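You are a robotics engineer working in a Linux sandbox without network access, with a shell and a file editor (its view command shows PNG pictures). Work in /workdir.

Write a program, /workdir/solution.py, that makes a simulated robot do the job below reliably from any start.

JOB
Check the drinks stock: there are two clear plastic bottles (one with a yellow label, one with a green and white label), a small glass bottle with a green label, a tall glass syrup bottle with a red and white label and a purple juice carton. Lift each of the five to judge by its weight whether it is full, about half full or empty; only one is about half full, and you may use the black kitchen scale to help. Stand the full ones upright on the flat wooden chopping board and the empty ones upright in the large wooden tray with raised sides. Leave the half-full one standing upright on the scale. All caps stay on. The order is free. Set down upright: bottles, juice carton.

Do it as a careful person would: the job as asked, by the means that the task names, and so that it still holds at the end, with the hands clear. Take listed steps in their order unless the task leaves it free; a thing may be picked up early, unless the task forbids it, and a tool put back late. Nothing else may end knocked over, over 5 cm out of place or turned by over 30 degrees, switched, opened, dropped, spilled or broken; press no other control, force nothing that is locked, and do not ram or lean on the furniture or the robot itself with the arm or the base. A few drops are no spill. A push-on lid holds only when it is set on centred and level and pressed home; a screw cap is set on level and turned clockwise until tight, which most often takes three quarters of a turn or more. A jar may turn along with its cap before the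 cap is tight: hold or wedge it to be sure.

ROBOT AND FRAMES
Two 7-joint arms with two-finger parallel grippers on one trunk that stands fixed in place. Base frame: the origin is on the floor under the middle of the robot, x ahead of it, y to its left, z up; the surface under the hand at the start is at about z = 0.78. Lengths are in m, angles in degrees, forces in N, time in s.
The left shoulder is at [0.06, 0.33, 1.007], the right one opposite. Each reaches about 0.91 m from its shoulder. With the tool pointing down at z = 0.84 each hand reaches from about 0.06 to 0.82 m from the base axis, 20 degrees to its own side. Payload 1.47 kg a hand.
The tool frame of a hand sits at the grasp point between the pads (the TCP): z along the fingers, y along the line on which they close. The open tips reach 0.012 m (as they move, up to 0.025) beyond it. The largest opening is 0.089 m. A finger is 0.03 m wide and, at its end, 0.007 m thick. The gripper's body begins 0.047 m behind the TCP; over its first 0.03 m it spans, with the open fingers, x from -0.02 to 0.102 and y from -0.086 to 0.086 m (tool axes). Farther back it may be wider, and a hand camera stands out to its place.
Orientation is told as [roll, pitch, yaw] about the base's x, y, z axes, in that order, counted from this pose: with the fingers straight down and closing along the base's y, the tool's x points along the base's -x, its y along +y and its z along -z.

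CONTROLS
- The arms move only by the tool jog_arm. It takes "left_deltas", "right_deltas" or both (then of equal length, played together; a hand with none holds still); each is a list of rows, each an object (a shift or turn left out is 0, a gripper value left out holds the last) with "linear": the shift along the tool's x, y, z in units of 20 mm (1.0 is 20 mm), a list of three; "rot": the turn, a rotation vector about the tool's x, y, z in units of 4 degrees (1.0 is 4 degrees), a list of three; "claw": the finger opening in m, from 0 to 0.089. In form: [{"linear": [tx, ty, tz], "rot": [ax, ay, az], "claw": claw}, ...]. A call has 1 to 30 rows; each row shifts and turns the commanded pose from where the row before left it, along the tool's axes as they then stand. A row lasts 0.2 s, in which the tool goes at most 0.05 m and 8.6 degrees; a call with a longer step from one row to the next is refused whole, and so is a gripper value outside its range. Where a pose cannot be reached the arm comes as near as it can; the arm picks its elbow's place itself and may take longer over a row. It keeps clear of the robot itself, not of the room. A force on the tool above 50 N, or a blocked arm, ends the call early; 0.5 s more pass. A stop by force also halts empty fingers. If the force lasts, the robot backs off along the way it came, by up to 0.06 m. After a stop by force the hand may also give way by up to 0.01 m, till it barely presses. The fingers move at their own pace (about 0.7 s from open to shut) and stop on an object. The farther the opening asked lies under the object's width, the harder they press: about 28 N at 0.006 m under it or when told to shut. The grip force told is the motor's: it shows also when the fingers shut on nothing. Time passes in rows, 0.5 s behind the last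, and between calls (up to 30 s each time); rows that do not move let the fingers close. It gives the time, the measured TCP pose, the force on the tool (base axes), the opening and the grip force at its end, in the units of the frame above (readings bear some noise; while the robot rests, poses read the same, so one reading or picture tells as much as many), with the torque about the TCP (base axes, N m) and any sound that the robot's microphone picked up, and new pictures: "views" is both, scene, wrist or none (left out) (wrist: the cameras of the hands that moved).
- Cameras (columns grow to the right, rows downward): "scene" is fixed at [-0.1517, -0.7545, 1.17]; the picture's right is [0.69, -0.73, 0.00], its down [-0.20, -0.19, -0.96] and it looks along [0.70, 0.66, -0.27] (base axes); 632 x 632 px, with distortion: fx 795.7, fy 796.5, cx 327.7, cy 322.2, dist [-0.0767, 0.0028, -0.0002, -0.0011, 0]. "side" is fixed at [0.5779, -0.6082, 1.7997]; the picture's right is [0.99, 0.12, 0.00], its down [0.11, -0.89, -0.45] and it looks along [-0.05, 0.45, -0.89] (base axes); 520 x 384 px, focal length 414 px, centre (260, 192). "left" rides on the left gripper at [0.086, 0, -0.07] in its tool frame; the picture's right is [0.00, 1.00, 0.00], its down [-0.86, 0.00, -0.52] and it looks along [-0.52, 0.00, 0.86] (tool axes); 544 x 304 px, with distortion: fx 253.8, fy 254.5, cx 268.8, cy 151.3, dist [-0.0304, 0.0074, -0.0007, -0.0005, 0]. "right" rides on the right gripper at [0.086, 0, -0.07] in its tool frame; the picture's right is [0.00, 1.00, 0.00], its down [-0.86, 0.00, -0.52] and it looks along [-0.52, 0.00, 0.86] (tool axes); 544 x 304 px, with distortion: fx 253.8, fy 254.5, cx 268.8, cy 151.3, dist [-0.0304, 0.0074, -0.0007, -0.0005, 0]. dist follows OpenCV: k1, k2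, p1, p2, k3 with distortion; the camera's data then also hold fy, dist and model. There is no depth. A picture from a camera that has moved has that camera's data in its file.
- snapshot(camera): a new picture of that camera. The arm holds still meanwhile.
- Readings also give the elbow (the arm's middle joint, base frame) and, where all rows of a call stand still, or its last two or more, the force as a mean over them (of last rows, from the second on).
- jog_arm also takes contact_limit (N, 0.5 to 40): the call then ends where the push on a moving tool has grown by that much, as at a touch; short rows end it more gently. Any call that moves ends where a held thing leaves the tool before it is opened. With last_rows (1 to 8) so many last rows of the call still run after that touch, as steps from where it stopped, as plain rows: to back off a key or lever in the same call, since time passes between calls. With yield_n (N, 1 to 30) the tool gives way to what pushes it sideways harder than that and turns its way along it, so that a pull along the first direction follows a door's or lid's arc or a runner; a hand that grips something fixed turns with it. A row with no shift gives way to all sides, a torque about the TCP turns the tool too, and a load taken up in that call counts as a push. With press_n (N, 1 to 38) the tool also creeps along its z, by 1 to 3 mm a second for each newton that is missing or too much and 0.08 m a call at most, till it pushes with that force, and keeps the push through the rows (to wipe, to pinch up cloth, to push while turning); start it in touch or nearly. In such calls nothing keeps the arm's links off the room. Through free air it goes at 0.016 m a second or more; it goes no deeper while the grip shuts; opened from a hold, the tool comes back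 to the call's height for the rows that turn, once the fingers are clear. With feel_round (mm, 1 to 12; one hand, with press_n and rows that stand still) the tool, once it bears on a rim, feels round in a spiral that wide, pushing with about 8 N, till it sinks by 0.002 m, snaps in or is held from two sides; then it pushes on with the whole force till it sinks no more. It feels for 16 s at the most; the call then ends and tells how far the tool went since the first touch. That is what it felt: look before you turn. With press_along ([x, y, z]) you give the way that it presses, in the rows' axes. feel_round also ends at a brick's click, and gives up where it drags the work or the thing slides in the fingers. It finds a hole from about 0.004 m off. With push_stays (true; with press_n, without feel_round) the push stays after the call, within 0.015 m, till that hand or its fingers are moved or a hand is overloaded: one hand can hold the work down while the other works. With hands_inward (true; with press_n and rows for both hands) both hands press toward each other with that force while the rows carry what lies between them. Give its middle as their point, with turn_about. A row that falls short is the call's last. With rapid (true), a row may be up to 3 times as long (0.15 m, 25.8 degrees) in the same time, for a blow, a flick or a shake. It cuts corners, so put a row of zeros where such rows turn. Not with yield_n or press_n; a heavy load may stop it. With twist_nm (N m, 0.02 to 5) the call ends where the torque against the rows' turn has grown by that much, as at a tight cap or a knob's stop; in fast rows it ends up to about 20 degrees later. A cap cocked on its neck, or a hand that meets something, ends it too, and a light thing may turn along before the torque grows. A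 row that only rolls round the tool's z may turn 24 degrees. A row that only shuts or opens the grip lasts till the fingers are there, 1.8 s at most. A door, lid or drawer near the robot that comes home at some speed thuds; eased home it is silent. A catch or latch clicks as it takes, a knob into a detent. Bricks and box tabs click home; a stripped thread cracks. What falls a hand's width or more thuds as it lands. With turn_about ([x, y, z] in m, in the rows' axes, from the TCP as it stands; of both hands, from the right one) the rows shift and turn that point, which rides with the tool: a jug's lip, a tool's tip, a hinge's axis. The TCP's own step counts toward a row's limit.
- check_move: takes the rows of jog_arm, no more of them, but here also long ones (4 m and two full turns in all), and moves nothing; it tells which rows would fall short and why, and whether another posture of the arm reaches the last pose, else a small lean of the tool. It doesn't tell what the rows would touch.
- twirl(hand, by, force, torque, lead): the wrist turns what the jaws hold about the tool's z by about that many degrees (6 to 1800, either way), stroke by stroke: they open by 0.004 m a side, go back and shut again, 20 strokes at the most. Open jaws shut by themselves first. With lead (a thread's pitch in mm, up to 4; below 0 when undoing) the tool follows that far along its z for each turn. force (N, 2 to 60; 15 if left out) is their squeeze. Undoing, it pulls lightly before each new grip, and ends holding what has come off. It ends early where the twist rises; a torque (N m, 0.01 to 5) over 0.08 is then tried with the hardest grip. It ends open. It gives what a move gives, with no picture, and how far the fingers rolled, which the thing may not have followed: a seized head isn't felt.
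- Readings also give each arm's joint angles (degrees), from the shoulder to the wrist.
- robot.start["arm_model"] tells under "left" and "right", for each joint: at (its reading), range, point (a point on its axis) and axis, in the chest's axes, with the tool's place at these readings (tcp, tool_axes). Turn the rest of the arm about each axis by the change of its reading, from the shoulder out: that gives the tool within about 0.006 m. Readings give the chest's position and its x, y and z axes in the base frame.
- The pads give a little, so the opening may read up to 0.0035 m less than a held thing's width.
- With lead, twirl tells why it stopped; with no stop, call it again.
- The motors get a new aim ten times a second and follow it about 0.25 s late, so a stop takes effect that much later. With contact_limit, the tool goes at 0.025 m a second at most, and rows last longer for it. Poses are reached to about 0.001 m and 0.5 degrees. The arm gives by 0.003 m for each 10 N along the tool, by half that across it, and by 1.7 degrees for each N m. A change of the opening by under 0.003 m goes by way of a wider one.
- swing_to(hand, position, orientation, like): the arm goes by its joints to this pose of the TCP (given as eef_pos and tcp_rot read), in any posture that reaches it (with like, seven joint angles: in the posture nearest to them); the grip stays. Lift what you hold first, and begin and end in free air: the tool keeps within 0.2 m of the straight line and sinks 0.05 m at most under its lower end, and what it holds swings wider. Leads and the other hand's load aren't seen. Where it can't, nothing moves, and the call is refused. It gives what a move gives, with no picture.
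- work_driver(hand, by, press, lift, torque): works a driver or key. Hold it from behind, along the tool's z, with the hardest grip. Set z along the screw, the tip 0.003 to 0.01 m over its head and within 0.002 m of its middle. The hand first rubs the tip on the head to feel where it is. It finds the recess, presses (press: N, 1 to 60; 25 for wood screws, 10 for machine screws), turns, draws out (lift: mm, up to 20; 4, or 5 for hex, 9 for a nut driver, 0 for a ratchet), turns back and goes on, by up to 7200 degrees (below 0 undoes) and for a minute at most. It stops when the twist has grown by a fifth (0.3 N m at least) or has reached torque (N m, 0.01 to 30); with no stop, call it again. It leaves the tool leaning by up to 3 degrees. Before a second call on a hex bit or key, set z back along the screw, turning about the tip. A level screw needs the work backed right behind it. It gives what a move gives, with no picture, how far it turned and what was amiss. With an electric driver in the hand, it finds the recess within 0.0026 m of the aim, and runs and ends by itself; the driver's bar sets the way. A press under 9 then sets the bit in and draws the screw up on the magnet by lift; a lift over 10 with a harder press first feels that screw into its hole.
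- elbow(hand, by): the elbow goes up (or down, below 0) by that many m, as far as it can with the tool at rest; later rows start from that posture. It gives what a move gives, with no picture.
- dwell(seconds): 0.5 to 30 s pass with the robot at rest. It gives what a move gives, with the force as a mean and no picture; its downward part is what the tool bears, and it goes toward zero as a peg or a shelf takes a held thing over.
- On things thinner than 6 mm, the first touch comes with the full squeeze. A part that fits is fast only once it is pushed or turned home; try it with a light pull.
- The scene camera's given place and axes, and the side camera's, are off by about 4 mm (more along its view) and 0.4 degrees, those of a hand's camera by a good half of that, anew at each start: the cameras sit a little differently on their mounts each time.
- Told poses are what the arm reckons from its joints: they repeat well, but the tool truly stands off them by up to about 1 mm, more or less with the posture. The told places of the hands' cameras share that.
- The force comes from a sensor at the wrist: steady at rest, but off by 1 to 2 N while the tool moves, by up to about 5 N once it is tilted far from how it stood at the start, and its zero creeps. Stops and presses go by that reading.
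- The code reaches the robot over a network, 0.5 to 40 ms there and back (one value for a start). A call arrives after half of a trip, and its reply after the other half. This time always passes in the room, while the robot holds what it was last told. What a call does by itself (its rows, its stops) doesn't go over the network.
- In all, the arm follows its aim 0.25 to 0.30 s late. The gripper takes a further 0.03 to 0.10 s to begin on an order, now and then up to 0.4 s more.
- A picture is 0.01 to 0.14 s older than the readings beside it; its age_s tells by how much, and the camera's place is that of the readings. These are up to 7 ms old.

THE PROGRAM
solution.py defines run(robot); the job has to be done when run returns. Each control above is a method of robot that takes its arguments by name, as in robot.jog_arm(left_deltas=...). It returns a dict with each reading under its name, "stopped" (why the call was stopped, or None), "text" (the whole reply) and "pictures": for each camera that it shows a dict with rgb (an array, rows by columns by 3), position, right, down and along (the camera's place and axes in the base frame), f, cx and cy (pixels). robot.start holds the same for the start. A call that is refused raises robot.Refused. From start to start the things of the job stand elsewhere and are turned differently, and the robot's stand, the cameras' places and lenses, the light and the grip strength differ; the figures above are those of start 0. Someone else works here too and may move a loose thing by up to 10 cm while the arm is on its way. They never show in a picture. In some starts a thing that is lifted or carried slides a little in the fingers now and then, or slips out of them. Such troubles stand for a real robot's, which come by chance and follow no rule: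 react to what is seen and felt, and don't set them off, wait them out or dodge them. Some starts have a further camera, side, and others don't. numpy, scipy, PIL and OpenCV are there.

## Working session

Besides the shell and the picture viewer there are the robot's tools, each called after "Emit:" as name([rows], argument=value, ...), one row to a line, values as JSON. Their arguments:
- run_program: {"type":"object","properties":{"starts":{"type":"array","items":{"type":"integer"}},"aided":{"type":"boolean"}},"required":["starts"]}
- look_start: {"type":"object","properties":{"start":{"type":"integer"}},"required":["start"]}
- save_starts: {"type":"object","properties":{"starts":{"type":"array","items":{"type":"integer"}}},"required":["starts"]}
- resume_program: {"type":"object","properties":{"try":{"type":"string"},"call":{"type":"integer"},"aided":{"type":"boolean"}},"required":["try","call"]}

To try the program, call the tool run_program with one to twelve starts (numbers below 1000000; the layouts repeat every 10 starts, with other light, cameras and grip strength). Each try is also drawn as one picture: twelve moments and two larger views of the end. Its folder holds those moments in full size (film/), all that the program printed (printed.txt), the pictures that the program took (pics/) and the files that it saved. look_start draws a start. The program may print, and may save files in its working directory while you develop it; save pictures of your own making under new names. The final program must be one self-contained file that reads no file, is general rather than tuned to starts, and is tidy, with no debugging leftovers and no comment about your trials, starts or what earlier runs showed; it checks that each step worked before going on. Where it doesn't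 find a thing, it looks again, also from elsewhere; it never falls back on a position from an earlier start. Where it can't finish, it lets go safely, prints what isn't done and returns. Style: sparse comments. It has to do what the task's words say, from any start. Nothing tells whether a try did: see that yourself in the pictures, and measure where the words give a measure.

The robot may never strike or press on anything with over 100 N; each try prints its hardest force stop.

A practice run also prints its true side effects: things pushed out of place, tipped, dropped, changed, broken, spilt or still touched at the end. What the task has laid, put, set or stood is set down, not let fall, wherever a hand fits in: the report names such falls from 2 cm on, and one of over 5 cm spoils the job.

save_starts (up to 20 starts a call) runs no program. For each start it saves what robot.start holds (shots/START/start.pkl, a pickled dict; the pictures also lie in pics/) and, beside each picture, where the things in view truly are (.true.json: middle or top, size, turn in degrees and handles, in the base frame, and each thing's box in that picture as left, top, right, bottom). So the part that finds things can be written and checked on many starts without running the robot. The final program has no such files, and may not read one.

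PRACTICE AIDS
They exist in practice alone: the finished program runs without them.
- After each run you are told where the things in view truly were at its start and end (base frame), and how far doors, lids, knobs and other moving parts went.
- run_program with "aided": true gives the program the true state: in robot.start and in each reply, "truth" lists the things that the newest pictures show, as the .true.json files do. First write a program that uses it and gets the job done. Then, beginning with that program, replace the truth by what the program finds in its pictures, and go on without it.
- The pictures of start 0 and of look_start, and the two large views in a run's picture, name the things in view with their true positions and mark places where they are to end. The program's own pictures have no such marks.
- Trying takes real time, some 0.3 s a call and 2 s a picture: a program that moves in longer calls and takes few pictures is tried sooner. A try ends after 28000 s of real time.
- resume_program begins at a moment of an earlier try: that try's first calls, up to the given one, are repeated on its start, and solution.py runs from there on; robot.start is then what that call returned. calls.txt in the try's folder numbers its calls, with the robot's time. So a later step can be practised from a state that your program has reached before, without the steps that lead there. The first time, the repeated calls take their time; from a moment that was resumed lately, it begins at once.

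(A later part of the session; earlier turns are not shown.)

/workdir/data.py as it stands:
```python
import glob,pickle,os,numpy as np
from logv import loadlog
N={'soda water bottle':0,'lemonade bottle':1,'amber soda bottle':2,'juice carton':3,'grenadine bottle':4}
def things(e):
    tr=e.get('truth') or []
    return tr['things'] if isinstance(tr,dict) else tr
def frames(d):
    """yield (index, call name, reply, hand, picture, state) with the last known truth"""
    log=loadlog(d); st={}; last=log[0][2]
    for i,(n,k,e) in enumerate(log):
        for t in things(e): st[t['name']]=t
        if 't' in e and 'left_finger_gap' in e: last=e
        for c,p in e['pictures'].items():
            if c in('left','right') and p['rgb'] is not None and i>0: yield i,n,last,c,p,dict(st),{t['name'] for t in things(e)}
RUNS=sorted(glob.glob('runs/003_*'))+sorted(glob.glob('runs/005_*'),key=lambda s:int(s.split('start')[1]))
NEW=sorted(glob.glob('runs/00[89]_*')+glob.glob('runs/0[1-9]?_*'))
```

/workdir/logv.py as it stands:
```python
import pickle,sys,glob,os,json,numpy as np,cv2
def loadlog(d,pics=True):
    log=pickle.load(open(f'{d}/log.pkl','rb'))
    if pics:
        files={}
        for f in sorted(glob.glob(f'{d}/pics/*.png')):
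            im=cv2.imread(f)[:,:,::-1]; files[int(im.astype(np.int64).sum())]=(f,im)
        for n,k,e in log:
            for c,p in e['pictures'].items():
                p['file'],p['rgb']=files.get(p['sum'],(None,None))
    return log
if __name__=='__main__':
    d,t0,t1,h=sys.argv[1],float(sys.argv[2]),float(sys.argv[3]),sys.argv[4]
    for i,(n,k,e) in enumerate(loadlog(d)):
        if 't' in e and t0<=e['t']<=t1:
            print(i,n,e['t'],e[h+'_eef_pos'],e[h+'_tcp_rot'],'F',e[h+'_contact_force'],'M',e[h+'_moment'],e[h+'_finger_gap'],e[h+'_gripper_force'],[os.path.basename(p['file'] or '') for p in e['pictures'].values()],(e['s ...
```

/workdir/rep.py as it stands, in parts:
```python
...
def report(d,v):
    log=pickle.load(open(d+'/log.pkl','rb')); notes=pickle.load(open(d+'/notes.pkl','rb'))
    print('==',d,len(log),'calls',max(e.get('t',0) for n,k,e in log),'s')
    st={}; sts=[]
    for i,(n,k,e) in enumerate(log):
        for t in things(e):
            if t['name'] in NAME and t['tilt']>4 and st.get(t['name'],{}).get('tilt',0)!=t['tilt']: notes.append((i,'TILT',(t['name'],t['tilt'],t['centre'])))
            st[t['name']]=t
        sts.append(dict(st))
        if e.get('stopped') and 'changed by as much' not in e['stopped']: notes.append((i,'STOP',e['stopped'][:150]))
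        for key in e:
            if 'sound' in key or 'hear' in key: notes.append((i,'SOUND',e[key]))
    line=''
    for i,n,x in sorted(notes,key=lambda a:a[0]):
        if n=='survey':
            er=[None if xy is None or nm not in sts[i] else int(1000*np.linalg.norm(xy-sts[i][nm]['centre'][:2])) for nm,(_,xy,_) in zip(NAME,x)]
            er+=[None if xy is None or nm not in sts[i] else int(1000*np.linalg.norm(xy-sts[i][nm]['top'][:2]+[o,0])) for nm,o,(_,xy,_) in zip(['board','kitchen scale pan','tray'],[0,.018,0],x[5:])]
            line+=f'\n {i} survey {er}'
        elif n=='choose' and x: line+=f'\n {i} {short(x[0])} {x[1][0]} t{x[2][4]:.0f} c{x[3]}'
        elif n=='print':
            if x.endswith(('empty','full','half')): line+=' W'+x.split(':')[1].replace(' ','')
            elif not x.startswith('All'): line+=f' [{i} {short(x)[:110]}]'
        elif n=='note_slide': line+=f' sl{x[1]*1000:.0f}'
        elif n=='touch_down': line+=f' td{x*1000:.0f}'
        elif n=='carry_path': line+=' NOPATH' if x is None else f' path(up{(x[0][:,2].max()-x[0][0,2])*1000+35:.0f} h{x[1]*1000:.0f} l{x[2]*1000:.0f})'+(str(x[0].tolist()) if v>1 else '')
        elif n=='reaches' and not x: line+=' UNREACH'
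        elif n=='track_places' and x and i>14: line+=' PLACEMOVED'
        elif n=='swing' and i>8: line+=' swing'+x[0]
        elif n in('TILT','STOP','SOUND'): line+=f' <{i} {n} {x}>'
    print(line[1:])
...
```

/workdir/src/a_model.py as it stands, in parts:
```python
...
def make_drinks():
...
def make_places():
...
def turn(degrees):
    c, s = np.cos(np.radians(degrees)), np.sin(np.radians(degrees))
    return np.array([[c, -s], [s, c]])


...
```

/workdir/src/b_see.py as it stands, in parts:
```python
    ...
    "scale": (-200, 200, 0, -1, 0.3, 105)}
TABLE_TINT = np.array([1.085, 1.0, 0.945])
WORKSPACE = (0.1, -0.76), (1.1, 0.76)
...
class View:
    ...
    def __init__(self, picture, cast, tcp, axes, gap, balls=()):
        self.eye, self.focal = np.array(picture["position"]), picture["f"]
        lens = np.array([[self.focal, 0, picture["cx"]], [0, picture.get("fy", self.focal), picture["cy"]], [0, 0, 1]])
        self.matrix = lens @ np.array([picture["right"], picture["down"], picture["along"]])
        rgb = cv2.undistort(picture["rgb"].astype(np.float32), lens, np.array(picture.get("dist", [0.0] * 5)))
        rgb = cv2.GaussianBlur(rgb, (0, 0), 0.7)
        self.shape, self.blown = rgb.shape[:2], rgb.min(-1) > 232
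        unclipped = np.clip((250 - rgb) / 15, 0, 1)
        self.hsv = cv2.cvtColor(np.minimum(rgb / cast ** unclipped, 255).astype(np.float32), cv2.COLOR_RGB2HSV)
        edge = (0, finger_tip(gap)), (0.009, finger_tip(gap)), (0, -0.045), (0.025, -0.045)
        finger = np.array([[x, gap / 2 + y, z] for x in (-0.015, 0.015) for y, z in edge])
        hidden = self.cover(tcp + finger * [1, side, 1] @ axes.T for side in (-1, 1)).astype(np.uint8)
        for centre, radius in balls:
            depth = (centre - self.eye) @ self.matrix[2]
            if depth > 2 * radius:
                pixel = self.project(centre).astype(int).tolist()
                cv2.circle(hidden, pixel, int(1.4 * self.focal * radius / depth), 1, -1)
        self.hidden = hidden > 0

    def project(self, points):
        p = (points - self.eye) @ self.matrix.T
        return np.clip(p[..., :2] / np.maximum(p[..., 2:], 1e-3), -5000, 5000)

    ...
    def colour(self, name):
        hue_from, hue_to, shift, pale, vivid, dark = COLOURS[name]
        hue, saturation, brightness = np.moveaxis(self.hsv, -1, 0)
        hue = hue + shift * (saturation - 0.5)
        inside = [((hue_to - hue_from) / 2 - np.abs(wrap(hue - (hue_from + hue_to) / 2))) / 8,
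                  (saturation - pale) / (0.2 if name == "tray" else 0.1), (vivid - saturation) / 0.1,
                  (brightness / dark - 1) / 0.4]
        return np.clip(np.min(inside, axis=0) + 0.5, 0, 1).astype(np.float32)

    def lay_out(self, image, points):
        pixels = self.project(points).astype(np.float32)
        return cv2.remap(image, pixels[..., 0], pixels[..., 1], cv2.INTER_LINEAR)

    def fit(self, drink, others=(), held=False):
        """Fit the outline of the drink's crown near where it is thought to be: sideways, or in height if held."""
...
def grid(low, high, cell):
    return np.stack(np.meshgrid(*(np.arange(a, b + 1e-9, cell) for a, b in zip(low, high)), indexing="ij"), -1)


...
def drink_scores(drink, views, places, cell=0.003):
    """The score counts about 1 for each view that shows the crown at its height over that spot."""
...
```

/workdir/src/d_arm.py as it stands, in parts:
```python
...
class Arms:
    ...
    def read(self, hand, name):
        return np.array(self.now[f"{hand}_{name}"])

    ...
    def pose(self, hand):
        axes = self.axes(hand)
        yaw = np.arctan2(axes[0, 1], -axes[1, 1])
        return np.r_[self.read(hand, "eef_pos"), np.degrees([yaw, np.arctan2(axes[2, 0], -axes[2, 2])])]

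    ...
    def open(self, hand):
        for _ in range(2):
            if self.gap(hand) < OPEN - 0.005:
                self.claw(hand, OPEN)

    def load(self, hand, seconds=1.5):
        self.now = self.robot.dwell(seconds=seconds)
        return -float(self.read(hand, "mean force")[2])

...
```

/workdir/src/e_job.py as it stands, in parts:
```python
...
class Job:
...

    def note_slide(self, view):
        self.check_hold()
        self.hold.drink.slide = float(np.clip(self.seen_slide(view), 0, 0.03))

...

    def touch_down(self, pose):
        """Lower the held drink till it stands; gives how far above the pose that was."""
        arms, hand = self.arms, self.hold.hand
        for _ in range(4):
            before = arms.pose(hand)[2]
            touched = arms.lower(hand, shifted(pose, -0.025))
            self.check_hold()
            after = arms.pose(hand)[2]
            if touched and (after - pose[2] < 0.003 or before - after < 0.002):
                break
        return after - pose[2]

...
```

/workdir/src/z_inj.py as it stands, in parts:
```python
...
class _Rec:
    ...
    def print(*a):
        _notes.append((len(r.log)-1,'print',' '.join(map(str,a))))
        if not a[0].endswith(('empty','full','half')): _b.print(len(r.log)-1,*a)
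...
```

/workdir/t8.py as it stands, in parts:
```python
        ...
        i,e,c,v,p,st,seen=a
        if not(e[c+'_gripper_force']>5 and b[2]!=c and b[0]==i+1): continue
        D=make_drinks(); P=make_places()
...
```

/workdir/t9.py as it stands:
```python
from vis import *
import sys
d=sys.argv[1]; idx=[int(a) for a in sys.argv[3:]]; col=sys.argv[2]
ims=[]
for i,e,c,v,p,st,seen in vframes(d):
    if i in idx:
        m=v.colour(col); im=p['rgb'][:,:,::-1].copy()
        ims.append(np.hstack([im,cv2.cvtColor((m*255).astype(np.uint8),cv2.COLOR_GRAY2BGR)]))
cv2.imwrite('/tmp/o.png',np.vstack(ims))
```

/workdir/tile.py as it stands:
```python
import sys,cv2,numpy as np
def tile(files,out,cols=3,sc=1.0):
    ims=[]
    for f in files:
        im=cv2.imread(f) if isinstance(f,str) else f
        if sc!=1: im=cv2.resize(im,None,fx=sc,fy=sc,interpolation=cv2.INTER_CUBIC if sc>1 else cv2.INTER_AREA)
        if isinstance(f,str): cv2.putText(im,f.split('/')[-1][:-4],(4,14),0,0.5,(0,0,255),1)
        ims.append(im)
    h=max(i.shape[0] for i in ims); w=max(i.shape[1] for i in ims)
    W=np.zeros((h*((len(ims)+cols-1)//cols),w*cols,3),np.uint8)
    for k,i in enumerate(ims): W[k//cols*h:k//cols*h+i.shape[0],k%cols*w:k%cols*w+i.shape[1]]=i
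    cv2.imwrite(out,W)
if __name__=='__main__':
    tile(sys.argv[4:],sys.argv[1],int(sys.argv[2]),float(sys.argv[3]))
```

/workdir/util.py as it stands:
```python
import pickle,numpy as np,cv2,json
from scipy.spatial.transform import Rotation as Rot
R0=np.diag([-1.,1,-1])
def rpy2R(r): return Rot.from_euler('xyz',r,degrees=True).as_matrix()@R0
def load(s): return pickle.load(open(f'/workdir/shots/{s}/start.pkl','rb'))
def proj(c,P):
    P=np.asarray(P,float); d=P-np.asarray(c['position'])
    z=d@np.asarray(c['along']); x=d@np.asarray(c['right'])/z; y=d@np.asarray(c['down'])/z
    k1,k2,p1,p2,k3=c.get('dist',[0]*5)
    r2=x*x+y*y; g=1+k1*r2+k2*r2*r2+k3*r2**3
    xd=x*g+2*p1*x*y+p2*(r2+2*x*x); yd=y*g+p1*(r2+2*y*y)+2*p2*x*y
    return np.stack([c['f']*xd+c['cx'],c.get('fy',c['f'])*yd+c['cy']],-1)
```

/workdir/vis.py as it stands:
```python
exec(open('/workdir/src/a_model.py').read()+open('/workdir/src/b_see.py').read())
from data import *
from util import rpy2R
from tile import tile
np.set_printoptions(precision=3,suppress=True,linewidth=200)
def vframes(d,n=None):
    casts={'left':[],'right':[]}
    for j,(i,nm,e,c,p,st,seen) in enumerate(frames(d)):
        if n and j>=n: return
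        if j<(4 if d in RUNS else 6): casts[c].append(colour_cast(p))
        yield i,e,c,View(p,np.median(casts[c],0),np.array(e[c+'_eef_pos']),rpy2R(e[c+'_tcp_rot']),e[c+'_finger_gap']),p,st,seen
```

View /tmp/o.png

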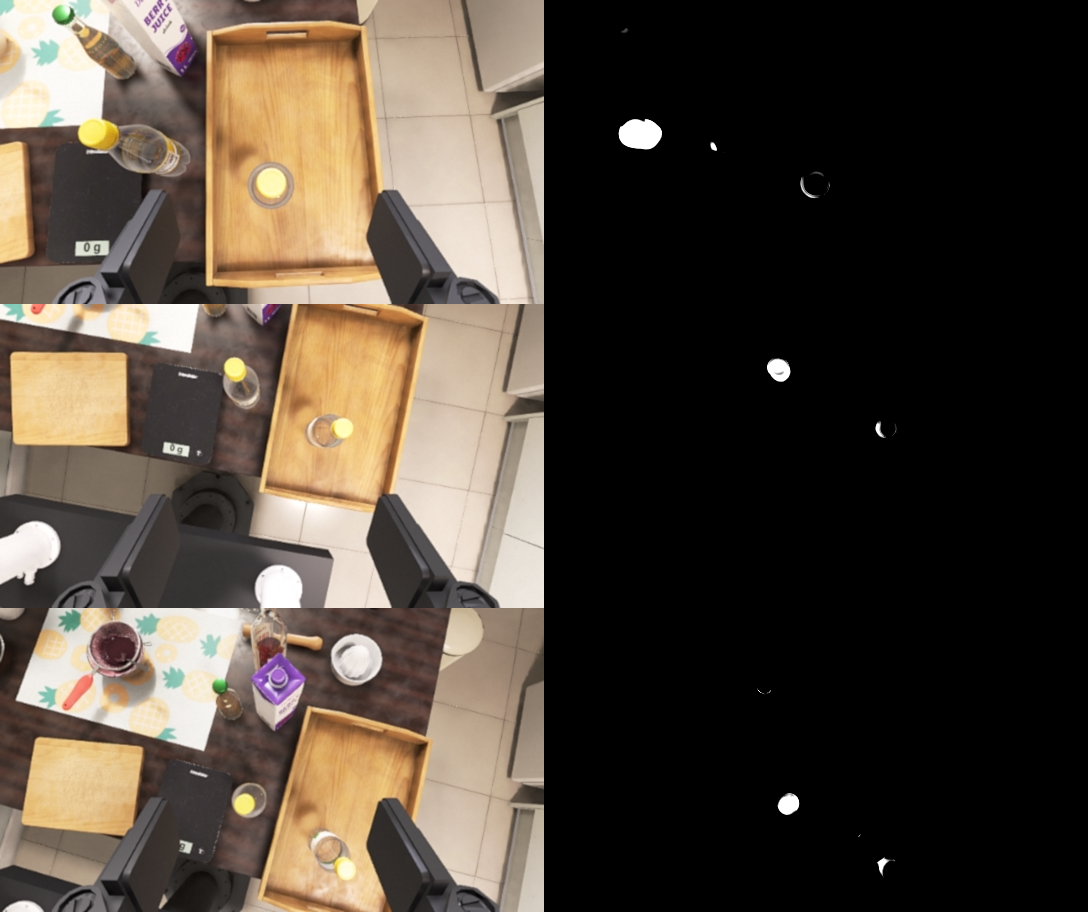

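```bash
cd /workdir && cat > t10.py <<'E'
from vis import *
import sys
# cap-top HSV statistics for each drink over runs (needs truth for positions -> for unaided runs use given px)
for i,e,c,v,p,st,seen in vframes('runs/012_start34'):
    if i in (36,40,43):
        px={36:[(271,183),(95,130)],40:[(343,124),(235,64)],43:[(346,260),(245,196)]}[i]
        print(i,[(p['rgb'][y,x].tolist(),np.round(v.hsv[y,x],2).tolist()) for x,y in px])
E
python t10.py; ls runs/012_start34/pics | wc -l
```

```text
36 [([255, 251, 185], [55.810001373291016, 0.23999999463558197, 254.63999938964844]), ([254, 241, 114], [54.209999084472656, 0.5400000214576721, 252.9199981689453])]
40 [([255, 252, 184], [57.439998626708984, 0.25, 254.72000122070312]), ([255, 249, 148], [56.439998626708984, 0.4000000059604645, 254.9499969482422])]
43 [([254, 252, 225], [53.66999816894531, 0.09000000357627869, 253.9199981689453]), ([249, 239, 126], [55.279998779296875, 0.4699999988079071, 248.89999389648438])]
148
```

```bash
cd /workdir && python - <<'E'
s=open('src/b_see.py').read()
s=s.replace('''        self.shape, self.blown = rgb.shape[:2], rgb.min(-1) > 232
''','''        self.shape, self.blown = rgb.shape[:2], rgb.min(-1) > 232
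        self.glare = np.clip((rgb[..., 1] - 238) / 10, 0, 1)
''')
s=s.replace('''        hue = hue + shift * (saturation - 0.5)
''','''        if name == "yellow":
            saturation = saturation * (1 + GL * self.glare)
        hue = hue + shift * (saturation - 0.5)
''')
s=s.replace("TABLE_TINT = np","GL = 1.0\nTABLE_TINT = np")
open('src/b_see.py','w').write(s)
E
cat > t11.py <<'E'
import vis
from vis import *
import sys,re
runs=RUNS+[d for d in NEW if d.split('/')[1][:3] in('008','010')][1:]
for d in runs:
    F=list(vframes(d)); n=4 if d in RUNS else 6; line=d[-3:]
    for GL in (0,1,1.6):
        vis.GL=GL
        st=F[n-1][5]; V=[f[3] for f in F[:n]]; D=make_drinks(); P=make_places(); out=[]
        cs=[np.array(st[nm]['centre'][:2]) for nm in list(N)[:2]]
        for k in (0,1):
            xy,yaw,sc=drink_scores(D[k],V,P.values()); near=np.linalg.norm(xy-cs[k],axis=1)<0.05
            far=~near&(np.linalg.norm(xy-cs[1-k],axis=1)>0.05); out.append((sc[near].max(),sc[far].max()))
        ms=[];es=[]
        for i,e,c,v,p,st,seen in F[n:]:
            D=make_drinks()
            for nm,k in N.items(): D[k].xy=np.array(st[nm]['centre'][:2]); D[k].yaw=st[nm]['yaw']; D[k].foot=st[nm]['centre'][2]-(D[k].height-0.004)/2
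            for k in (0,1):
                if np.linalg.norm(np.array(e[c+'_eef_pos'][:2])-D[k].xy)<0.09 and e[c+'_eef_pos'][2]<1.2:
                    f=v.fit(D[k],[x for x in D if x is not D[k]])
                    if f.seen>0.6: ms.append(f.match); es.append(np.linalg.norm(f.xy-D[k].xy))
        line+=' || %.1f %.1f /%.1f m%.2f e%.1f'%(out[0][0],out[1][0],max(o[1] for o in out),min(ms),1000*max(es))
    print(line,flush=True)
E
python t11.py
```

```text
rt0 || 2.2 3.1 /0.1 m0.77 e4.6 || 2.2 3.1 /0.1 m0.77 e4.6 || 2.2 3.1 /0.1 m0.77 e4.6
rt1 || 3.1 2.6 /0.3 m0.86 e3.9 || 2.0 2.2 /0.3 m0.27 e3.8 || 2.0 2.1 /0.5 m0.17 e3.8
rt2 || 2.4 3.1 /0.3 m0.85 e5.7 || 1.2 2.2 /0.5 m0.20 e5.7 || 0.7 1.6 /0.5 m0.17 e5.7
rt3 || 3.2 2.6 /0.2 m0.80 e6.4 || 2.8 2.6 /0.2 m0.32 e6.4 || 2.8 2.6 /0.2 m0.27 e6.4
rt4 || 2.2 3.2 /0.2 m0.85 e3.8 || 2.1 2.9 /0.2 m0.85 e3.8 || 1.9 2.7 /0.4 m0.85 e3.8
rt5 || 2.1 3.1 /0.3 m0.65 e4.9 || 2.1 2.3 /0.3 m0.35 e4.9 || 2.0 1.8 /0.3 m0.25 e4.9
rt6 || 2.6 3.1 /0.1 m0.89 e3.4 || 2.5 3.1 /0.1 m0.86 e3.4 || 2.2 3.1 /0.1 m0.81 e3.4
rt7 || 2.3 3.1 /0.3 m0.80 e2.2 || 2.0 1.8 /0.3 m0.15 e2.2 || 1.6 1.5 /0.5 m0.13 e2.2
rt8 || 2.0 3.2 /0.4 m0.83 e3.0 || 2.2 3.2 /0.4 m0.42 e3.0 || 2.2 2.9 /0.4 m0.18 e3.0
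rt9 || 1.6 3.2 /0.3 m0.75 e6.8 || 1.6 3.2 /0.3 m0.74 e6.8 || 1.6 3.0 /0.3 m0.73 e6.8
t10 || 2.5 3.3 /0.2 m0.83 e5.3 || 2.5 2.6 /0.9 m0.56 e5.3 || 2.2 2.3 /1.1 m0.31 e5.3
t11 || 3.1 2.6 /0.3 m0.79 e2.4 || 3.2 2.1 /0.3 m0.40 e3.8 || 2.6 1.9 /0.5 m0.26 e3.8
t12 || 2.5 3.3 /0.3 m0.88 e5.1 || 2.5 2.2 /0.6 m0.87 e5.1 || 2.5 2.1 /0.6 m0.85 e5.1
t21 || 2.8 3.6 /0.2 m0.76 e4.3 || 3.1 3.7 /0.2 m0.76 e4.3 || 3.1 3.2 /0.2 m0.28 e4.3
t22 || 2.4 4.1 /0.2 m0.81 e3.8 || 2.2 2.9 /0.4 m0.14 e3.8 || 1.9 2.3 /0.7 m0.12 e3.8
t20 || 3.1 3.7 /0.6 m0.57 e8.4 || 1.9 1.4 /0.9 m0.17 e8.4 || 1.0 1.2 /0.7 m0.12 e8.4
t23 || 3.2 3.7 /0.2 m0.90 e1.6 || 3.2 3.7 /0.2 m0.84 e1.6 || 3.2 3.7 /0.2 m0.76 e1.6
t24 || 3.0 3.2 /0.4 m0.89 e2.0 || 2.9 3.0 /0.4 m0.63 e2.0 || 2.5 2.7 /0.5 m0.26 e2.0
t25 || 3.0 3.3 /0.3 m0.82 e6.6 || 3.0 3.3 /0.3 m0.83 e6.6 || 3.0 3.3 /0.3 m0.83 e6.6
t26 || 2.6 4.2 /0.1 m0.90 e5.5 || 2.6 4.1 /0.7 m0.53 e5.5 || 2.5 3.9 /0.6 m0.17 e5.5
t27 || 2.8 3.4 /0.4 m0.87 e4.4 || 2.3 2.9 /0.4 m0.20 e4.4 || 2.0 2.8 /0.4 m0.16 e4.4
```

```bash
cd /workdir && python - <<'E'
s=open('src/b_see.py').read()
s=s.replace("saturation = saturation * (1 + GL * self.glare)","saturation = np.maximum(saturation, np.minimum(saturation * (1 + GL * self.glare), 0.5))")
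open('src/b_see.py','w').write(s)
E
python t11.py; python t9.py runs/012_start34 yellow 36 40 43
```

```text
rt0 || 2.2 3.1 /0.1 m0.77 e4.6 || 2.2 3.1 /0.1 m0.77 e4.6 || 2.2 3.1 /0.1 m0.77 e4.6
rt1 || 3.1 2.6 /0.3 m0.86 e3.9 || 3.1 2.6 /0.3 m0.86 e3.9 || 3.1 2.6 /0.5 m0.86 e3.9
rt2 || 2.4 3.1 /0.3 m0.85 e5.7 || 2.4 3.1 /0.5 m0.85 e5.7 || 2.4 3.1 /0.5 m0.85 e5.7
rt3 || 3.2 2.6 /0.2 m0.80 e6.4 || 3.2 2.6 /0.2 m0.83 e6.4 || 3.2 2.6 /0.2 m0.83 e6.4
rt4 || 2.2 3.2 /0.2 m0.85 e3.8 || 2.3 3.2 /0.2 m0.85 e3.8 || 2.3 3.2 /0.4 m0.85 e3.8
rt5 || 2.1 3.1 /0.3 m0.65 e4.9 || 2.1 3.1 /0.3 m0.84 e4.9 || 2.1 3.1 /0.3 m0.84 e4.9
rt6 || 2.6 3.1 /0.1 m0.89 e3.4 || 2.6 3.1 /0.1 m0.89 e3.4 || 2.6 3.1 /0.1 m0.89 e3.4
rt7 || 2.3 3.1 /0.3 m0.80 e2.2 || 2.3 3.1 /0.3 m0.79 e2.2 || 2.3 3.1 /0.5 m0.79 e2.2
rt8 || 2.0 3.2 /0.4 m0.83 e3.0 || 2.2 3.2 /0.4 m0.84 e3.0 || 2.3 3.2 /0.4 m0.84 e3.0
rt9 || 1.6 3.2 /0.3 m0.75 e6.8 || 1.6 3.2 /0.3 m0.75 e6.8 || 1.6 3.2 /0.3 m0.75 e6.8
t10 || 2.5 3.3 /0.2 m0.83 e5.3 || 2.6 3.3 /0.9 m0.83 e5.3 || 2.6 3.3 /1.1 m0.83 e5.3
t11 || 3.1 2.6 /0.3 m0.79 e2.4 || 3.3 2.7 /0.3 m0.81 e3.8 || 3.3 2.7 /0.5 m0.81 e3.8
t12 || 2.5 3.3 /0.3 m0.88 e5.1 || 2.5 3.3 /0.6 m0.89 e5.1 || 2.5 3.3 /0.6 m0.89 e5.1
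t21 || 2.8 3.6 /0.2 m0.76 e4.3 || 3.1 3.7 /0.2 m0.76 e4.3 || 3.1 3.7 /0.2 m0.76 e4.3
t22 || 2.4 4.1 /0.2 m0.81 e3.8 || 2.4 4.1 /0.4 m0.88 e3.8 || 2.4 4.1 /0.7 m0.88 e3.8
t20 || 3.1 3.7 /0.6 m0.57 e8.4 || 3.3 3.7 /0.9 m0.58 e8.4 || 3.3 3.7 /0.7 m0.58 e8.4
t23 || 3.2 3.7 /0.2 m0.90 e1.6 || 3.2 3.7 /0.2 m0.90 e1.6 || 3.2 3.7 /0.2 m0.90 e1.6
t24 || 3.0 3.2 /0.4 m0.89 e2.0 || 3.2 3.2 /0.4 m0.89 e2.0 || 3.2 3.2 /0.5 m0.89 e2.0
t25 || 3.0 3.3 /0.3 m0.82 e6.6 || 3.0 3.3 /0.3 m0.83 e6.6 || 3.0 3.3 /0.3 m0.83 e6.6
t26 || 2.6 4.2 /0.1 m0.90 e5.5 || 2.6 4.2 /0.7 m0.90 e5.5 || 2.6 4.2 /0.6 m0.90 e5.5
t27 || 2.8 3.4 /0.4 m0.87 e4.4 || 2.8 3.4 /0.4 m0.87 e4.4 || 2.8 3.5 /0.4 m0.87 e4.4
```

View /tmp/o.png

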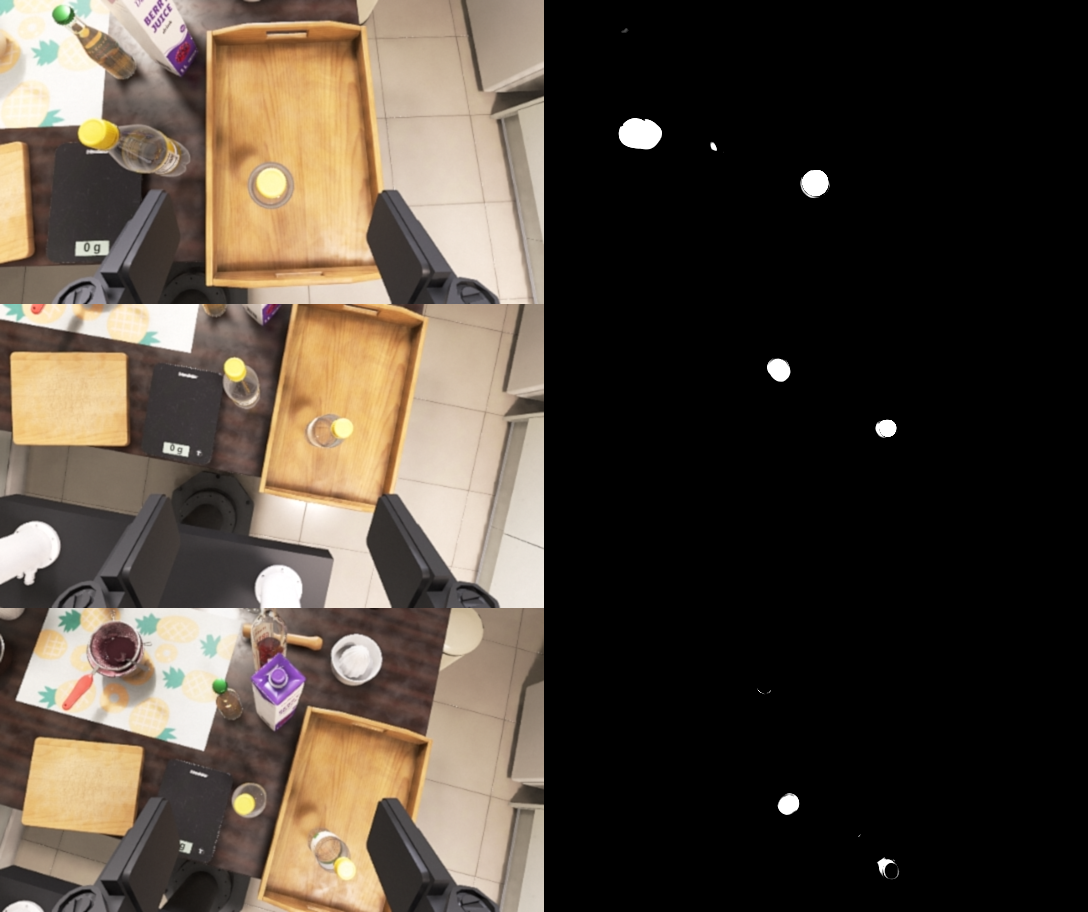

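```bash
cd /workdir && python - <<'E'
from logv import loadlog
log=loadlog('runs/012_start38')
print([(i,list(e['pictures'])) for i,(n,k,e) in enumerate(log) if 56<i<110 and e['pictures']])
E
python t9.py runs/012_start38 purple 66 69 103
```

```text
[(57, ['right']), (59, ['right']), (61, ['right']), (63, ['right']), (66, ['right']), (69, ['right']), (76, ['left']), (78, ['left']), (80, ['left']), (83, ['left']), (86, ['left']), (93, ['right']), (95, ['right']), (97, ['right']), (100, ['right']), (103, ['right']), (106, ['right']), (107, ['left'])]
```

View /tmp/o.png

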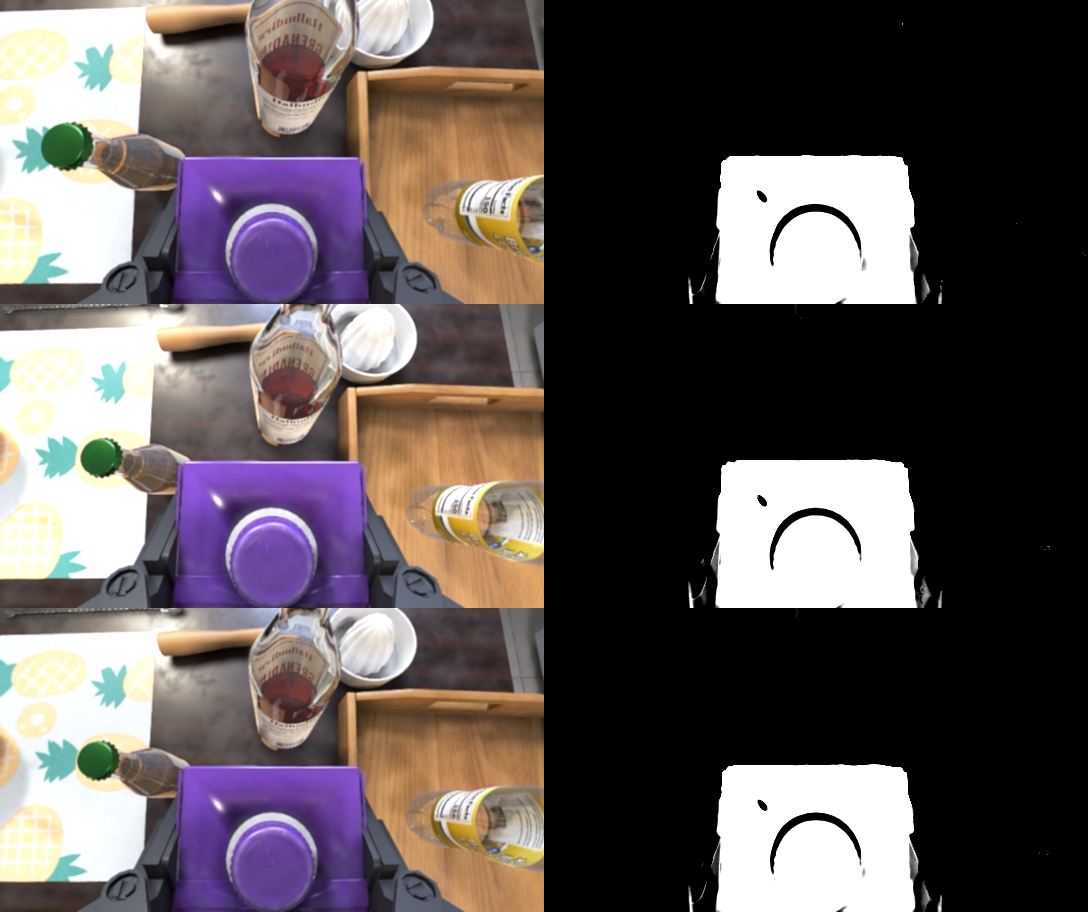

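```bash
cd /workdir && python - <<'E'
s=open('src/b_see.py').read()
s=s.replace("GL = 1.0\n","").replace("(1 + GL * self.glare)","(1 + self.glare)")
s=s.replace("rgb.min(-1) > 232","rgb.min(-1) > 220")
s=s.replace('''    def lay_out(self, image, points):
        pixels = self.project(points).astype(np.float32)
        return cv2.remap(image, pixels[..., 0], pixels[..., 1], cv2.INTER_LINEAR)
''','''    def lay_out(self, image, points, outside=0.0):
        pixels = self.project(points).astype(np.float32)
        return cv2.remap(image, pixels[..., 0], pixels[..., 1], cv2.INTER_LINEAR, borderValue=outside)

    def held_crown(self, drink, pose, slides):
        """Top views of the held drink in the hand's level axes, one for each supposed slide; nan where hidden."""
        half, radius, top, _ = drink.crown
        size = np.full(2, half + radius + 0.005)
        xy = pose[:2] + grid(-size, size, 0.001) @ turn(pose[3]).T
        image = np.where(self.hidden, np.float32("nan"), self.colour(drink.colour))
        levels = (np.full(xy.shape[:2], pose[2] - drink.grip + top - slide) for slide in slides)
        return np.array([self.lay_out(image, np.dstack([xy, z]), np.nan) for z in levels])
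''')
open('src/b_see.py','w').write(s)
E
cat > t7.py <<'E'
from vis import *
import sys
def pose_of(e,h):
    ax=rpy2R(e[h+'_tcp_rot']); return np.r_[e[h+'_eef_pos'],np.degrees([np.arctan2(ax[0,1],-ax[1,1]),np.arctan2(ax[2,0],-ax[2,2])])]
err={}; S=np.arange(0,0.0361,0.001)
for d in (sys.argv[1:] or NEW[1:]):
    ref={}; out=''; notes=pickle.load(open(d+'/notes.pkl','rb'))
    for i,e,c,v,p,st,seen in vframes(d):
        if e[c+'_gripper_force']<5: ref.pop(c,None); continue
        po=pose_of(e,c)
        name=[x[0] for j,n,x in notes if n=='choose' and j<=i][-1]; k=[x.name for x in make_drinks()].index(name); dr=make_drinks()[k]; nm=list(N)[k]
        if st and k<2: nm=min(list(N)[:2],key=lambda n:np.linalg.norm(np.array(st[n]['centre'][:2])-po[:2]))
        tz=st[nm]['centre'][2]-po[2] if st else 0
        if c not in ref: ref[c]=(v.held_crown(dr,po,[0]),tz); out+=f' |{nm[:5]}'
        else:
            er=np.nanmean(np.abs(v.held_crown(dr,po,S)-ref[c][0]),axis=(1,2)); est=S[er.argmin()]; tr=ref[c][1]-tz
            if not st:
                td=[(j,x) for j,n,x in notes if n=='touch_down' and j>i][0]; sl=[x[1] for j,n,x in notes if n=='note_slide' and j<=td[0]][-1]; tr=sl+td[1]
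            out+=f' {est*1000:.0f}/{tr*1000:.0f}'+(f'({er.min():.2f})' if er.min()>0.08 else '')
            if st: err.setdefault(nm,[]).append(est-tr)
    print(d[-3:],out)
for k,v in err.items(): print(k,np.round(1000*np.array([np.mean(v),np.std(v),np.abs(v).max()]),1))
E
python t7.py
```

```text
t21  |soda  0/0 0/1 |lemon 1/-0 1/-0 |amber 0/0 1/0 |juice 1/1 1/0(0.10) |grena 1/-1 2/-0
t22  |soda  0/-0 0/0 |amber 1/1 1/0 |lemon 1/0 0/1 |juice 0/0 0/1 |grena 1/0 0/0
t20  |soda  0/0 0/0 |lemon 0/-0 0/-0 |juice 0/0 8/6 |amber 0/-0 2/-0 |grena 1/-0 0/-0
t23  |soda  0/-1 0/-1 |lemon 0/1 0/0 |juice 0/0 8/2(0.08) |amber 0/0 0/3 |grena 9/10 6/11
t24  |soda  0/0 2/1 |lemon 0/0 3/0 |juice 0/1 0/0 |amber 1/1 1/1 |grena 0/-0 2/1
t25  |lemon 0/1 0/1 |soda  0/1 1/1 |juice 0/0 6/1(0.10) |amber 0/1 2/1 |grena 1/-1 0/1
t26  |soda  1/0 0/0 |lemon 0/0 0/0 |juice 25/23 27/24 |amber 0/-0 12/12 |grena 1/0 0/0
t27  |lemon 1/0 1/1 |juice 0/-0 9/7(0.09) |amber 1/-1 1/-0 |soda  0/0 0/1 |grena 19/11 17/11
t28  |amber 0/0 0/0 |lemon 0/0 1/0 1/0 |juice 2/1 7/0(0.09) 3/0(0.09) |soda  0/0 2/0 |amber 0/1 0/1 2/0 |grena 1/-0 3/-0
t29  |soda  0/0 1/2 |juice 0/1 0/1 |amber 1/1 |amber 0/1 2/1(0.08) |lemon 0/0 |grena 1/0 1/-0 1/-0 |lemon 1/0 0/0
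t31  |lemon 0/0 0/0 0/1 |amber 0/0 2/0 |soda  0/0 |soda  0/-1 1/0 |grena 1/0 0/-0 1/-0 |juice 0/1 3/3(0.10)
rt6  |lemon 0/0 1/0 0/0 |juice 0/0 4/5 |amber 2/0 8/5 |amber 1/0 0/1 |soda  1/0 0/0 2/1 |grena 1/-0 1/2
t30  |lemon 0/1 1/1 |soda  2/-0 2/-0 |juice 0/0 3/0 |amber 0/0 0/0 |grena 1/2 1/2
t32  |soda  2/1 0/1 |amber 1/-0 3/-0 |juice 0/5 5/5 |lemon 1/0 0/0 |grena 1/2 5/2
t33  |soda  0/0 1/0 |lemon 0/1 0/1 |juice 0/0 0/0(0.09) |amber 1/-0 3/-0 |grena 2/2 3/2
t34  |soda  0/1 0/1 |lemon 1/0 0/0 |juice 0/1 0/1 |amber 0/2 2/2 |grena 4/6 5/6
t35  |lemon 1/0 1/0 |soda  0/1 0/1 |juice 0/4 0/4(0.11) |amber 0/5 8/5 |grena 0/9 10/9
t36  |soda  1/0 0/0 |lemon 1/1 0/1 |juice 0/1 6/1(0.10) |amber 0/2 1/2 |grena 2/0 3/0
t37  |lemon 0/-1 0/-1 |juice 0/0 1/0 |amber 0/1 0/1 |soda  0/-0 0/-0 |grena 2/1 1/1
t38  |soda  1/1 4/1 |lemon 0/0 0/0 |juice 0/0 |amber 1/-0 |juice 1/1 5/1(0.09) |amber 0/2 0/2 |grena 1/3 3/3
t39  |lemon 0/-1 0/-1 |amber 1/1 2/1 |soda  0/-0 0/-0 |juice 0/0 0/0(0.09) |grena 2/1 2/1
t41  |soda  0/1 0/1 |lemon 0/0 0/0 |amber 0/1 4/1 |juice 0/0 0/0(0.08) |grena 0/0 0/0
soda water bottle [0.2 0.7 1.9]
lemonade bottle [0.2 0.8 2.8]
amber soda bottle [0.4 1.2 3.4]
juice carton [1.1 2.1 6.6]
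grenadine bottle [1.  2.3 7.9]
```

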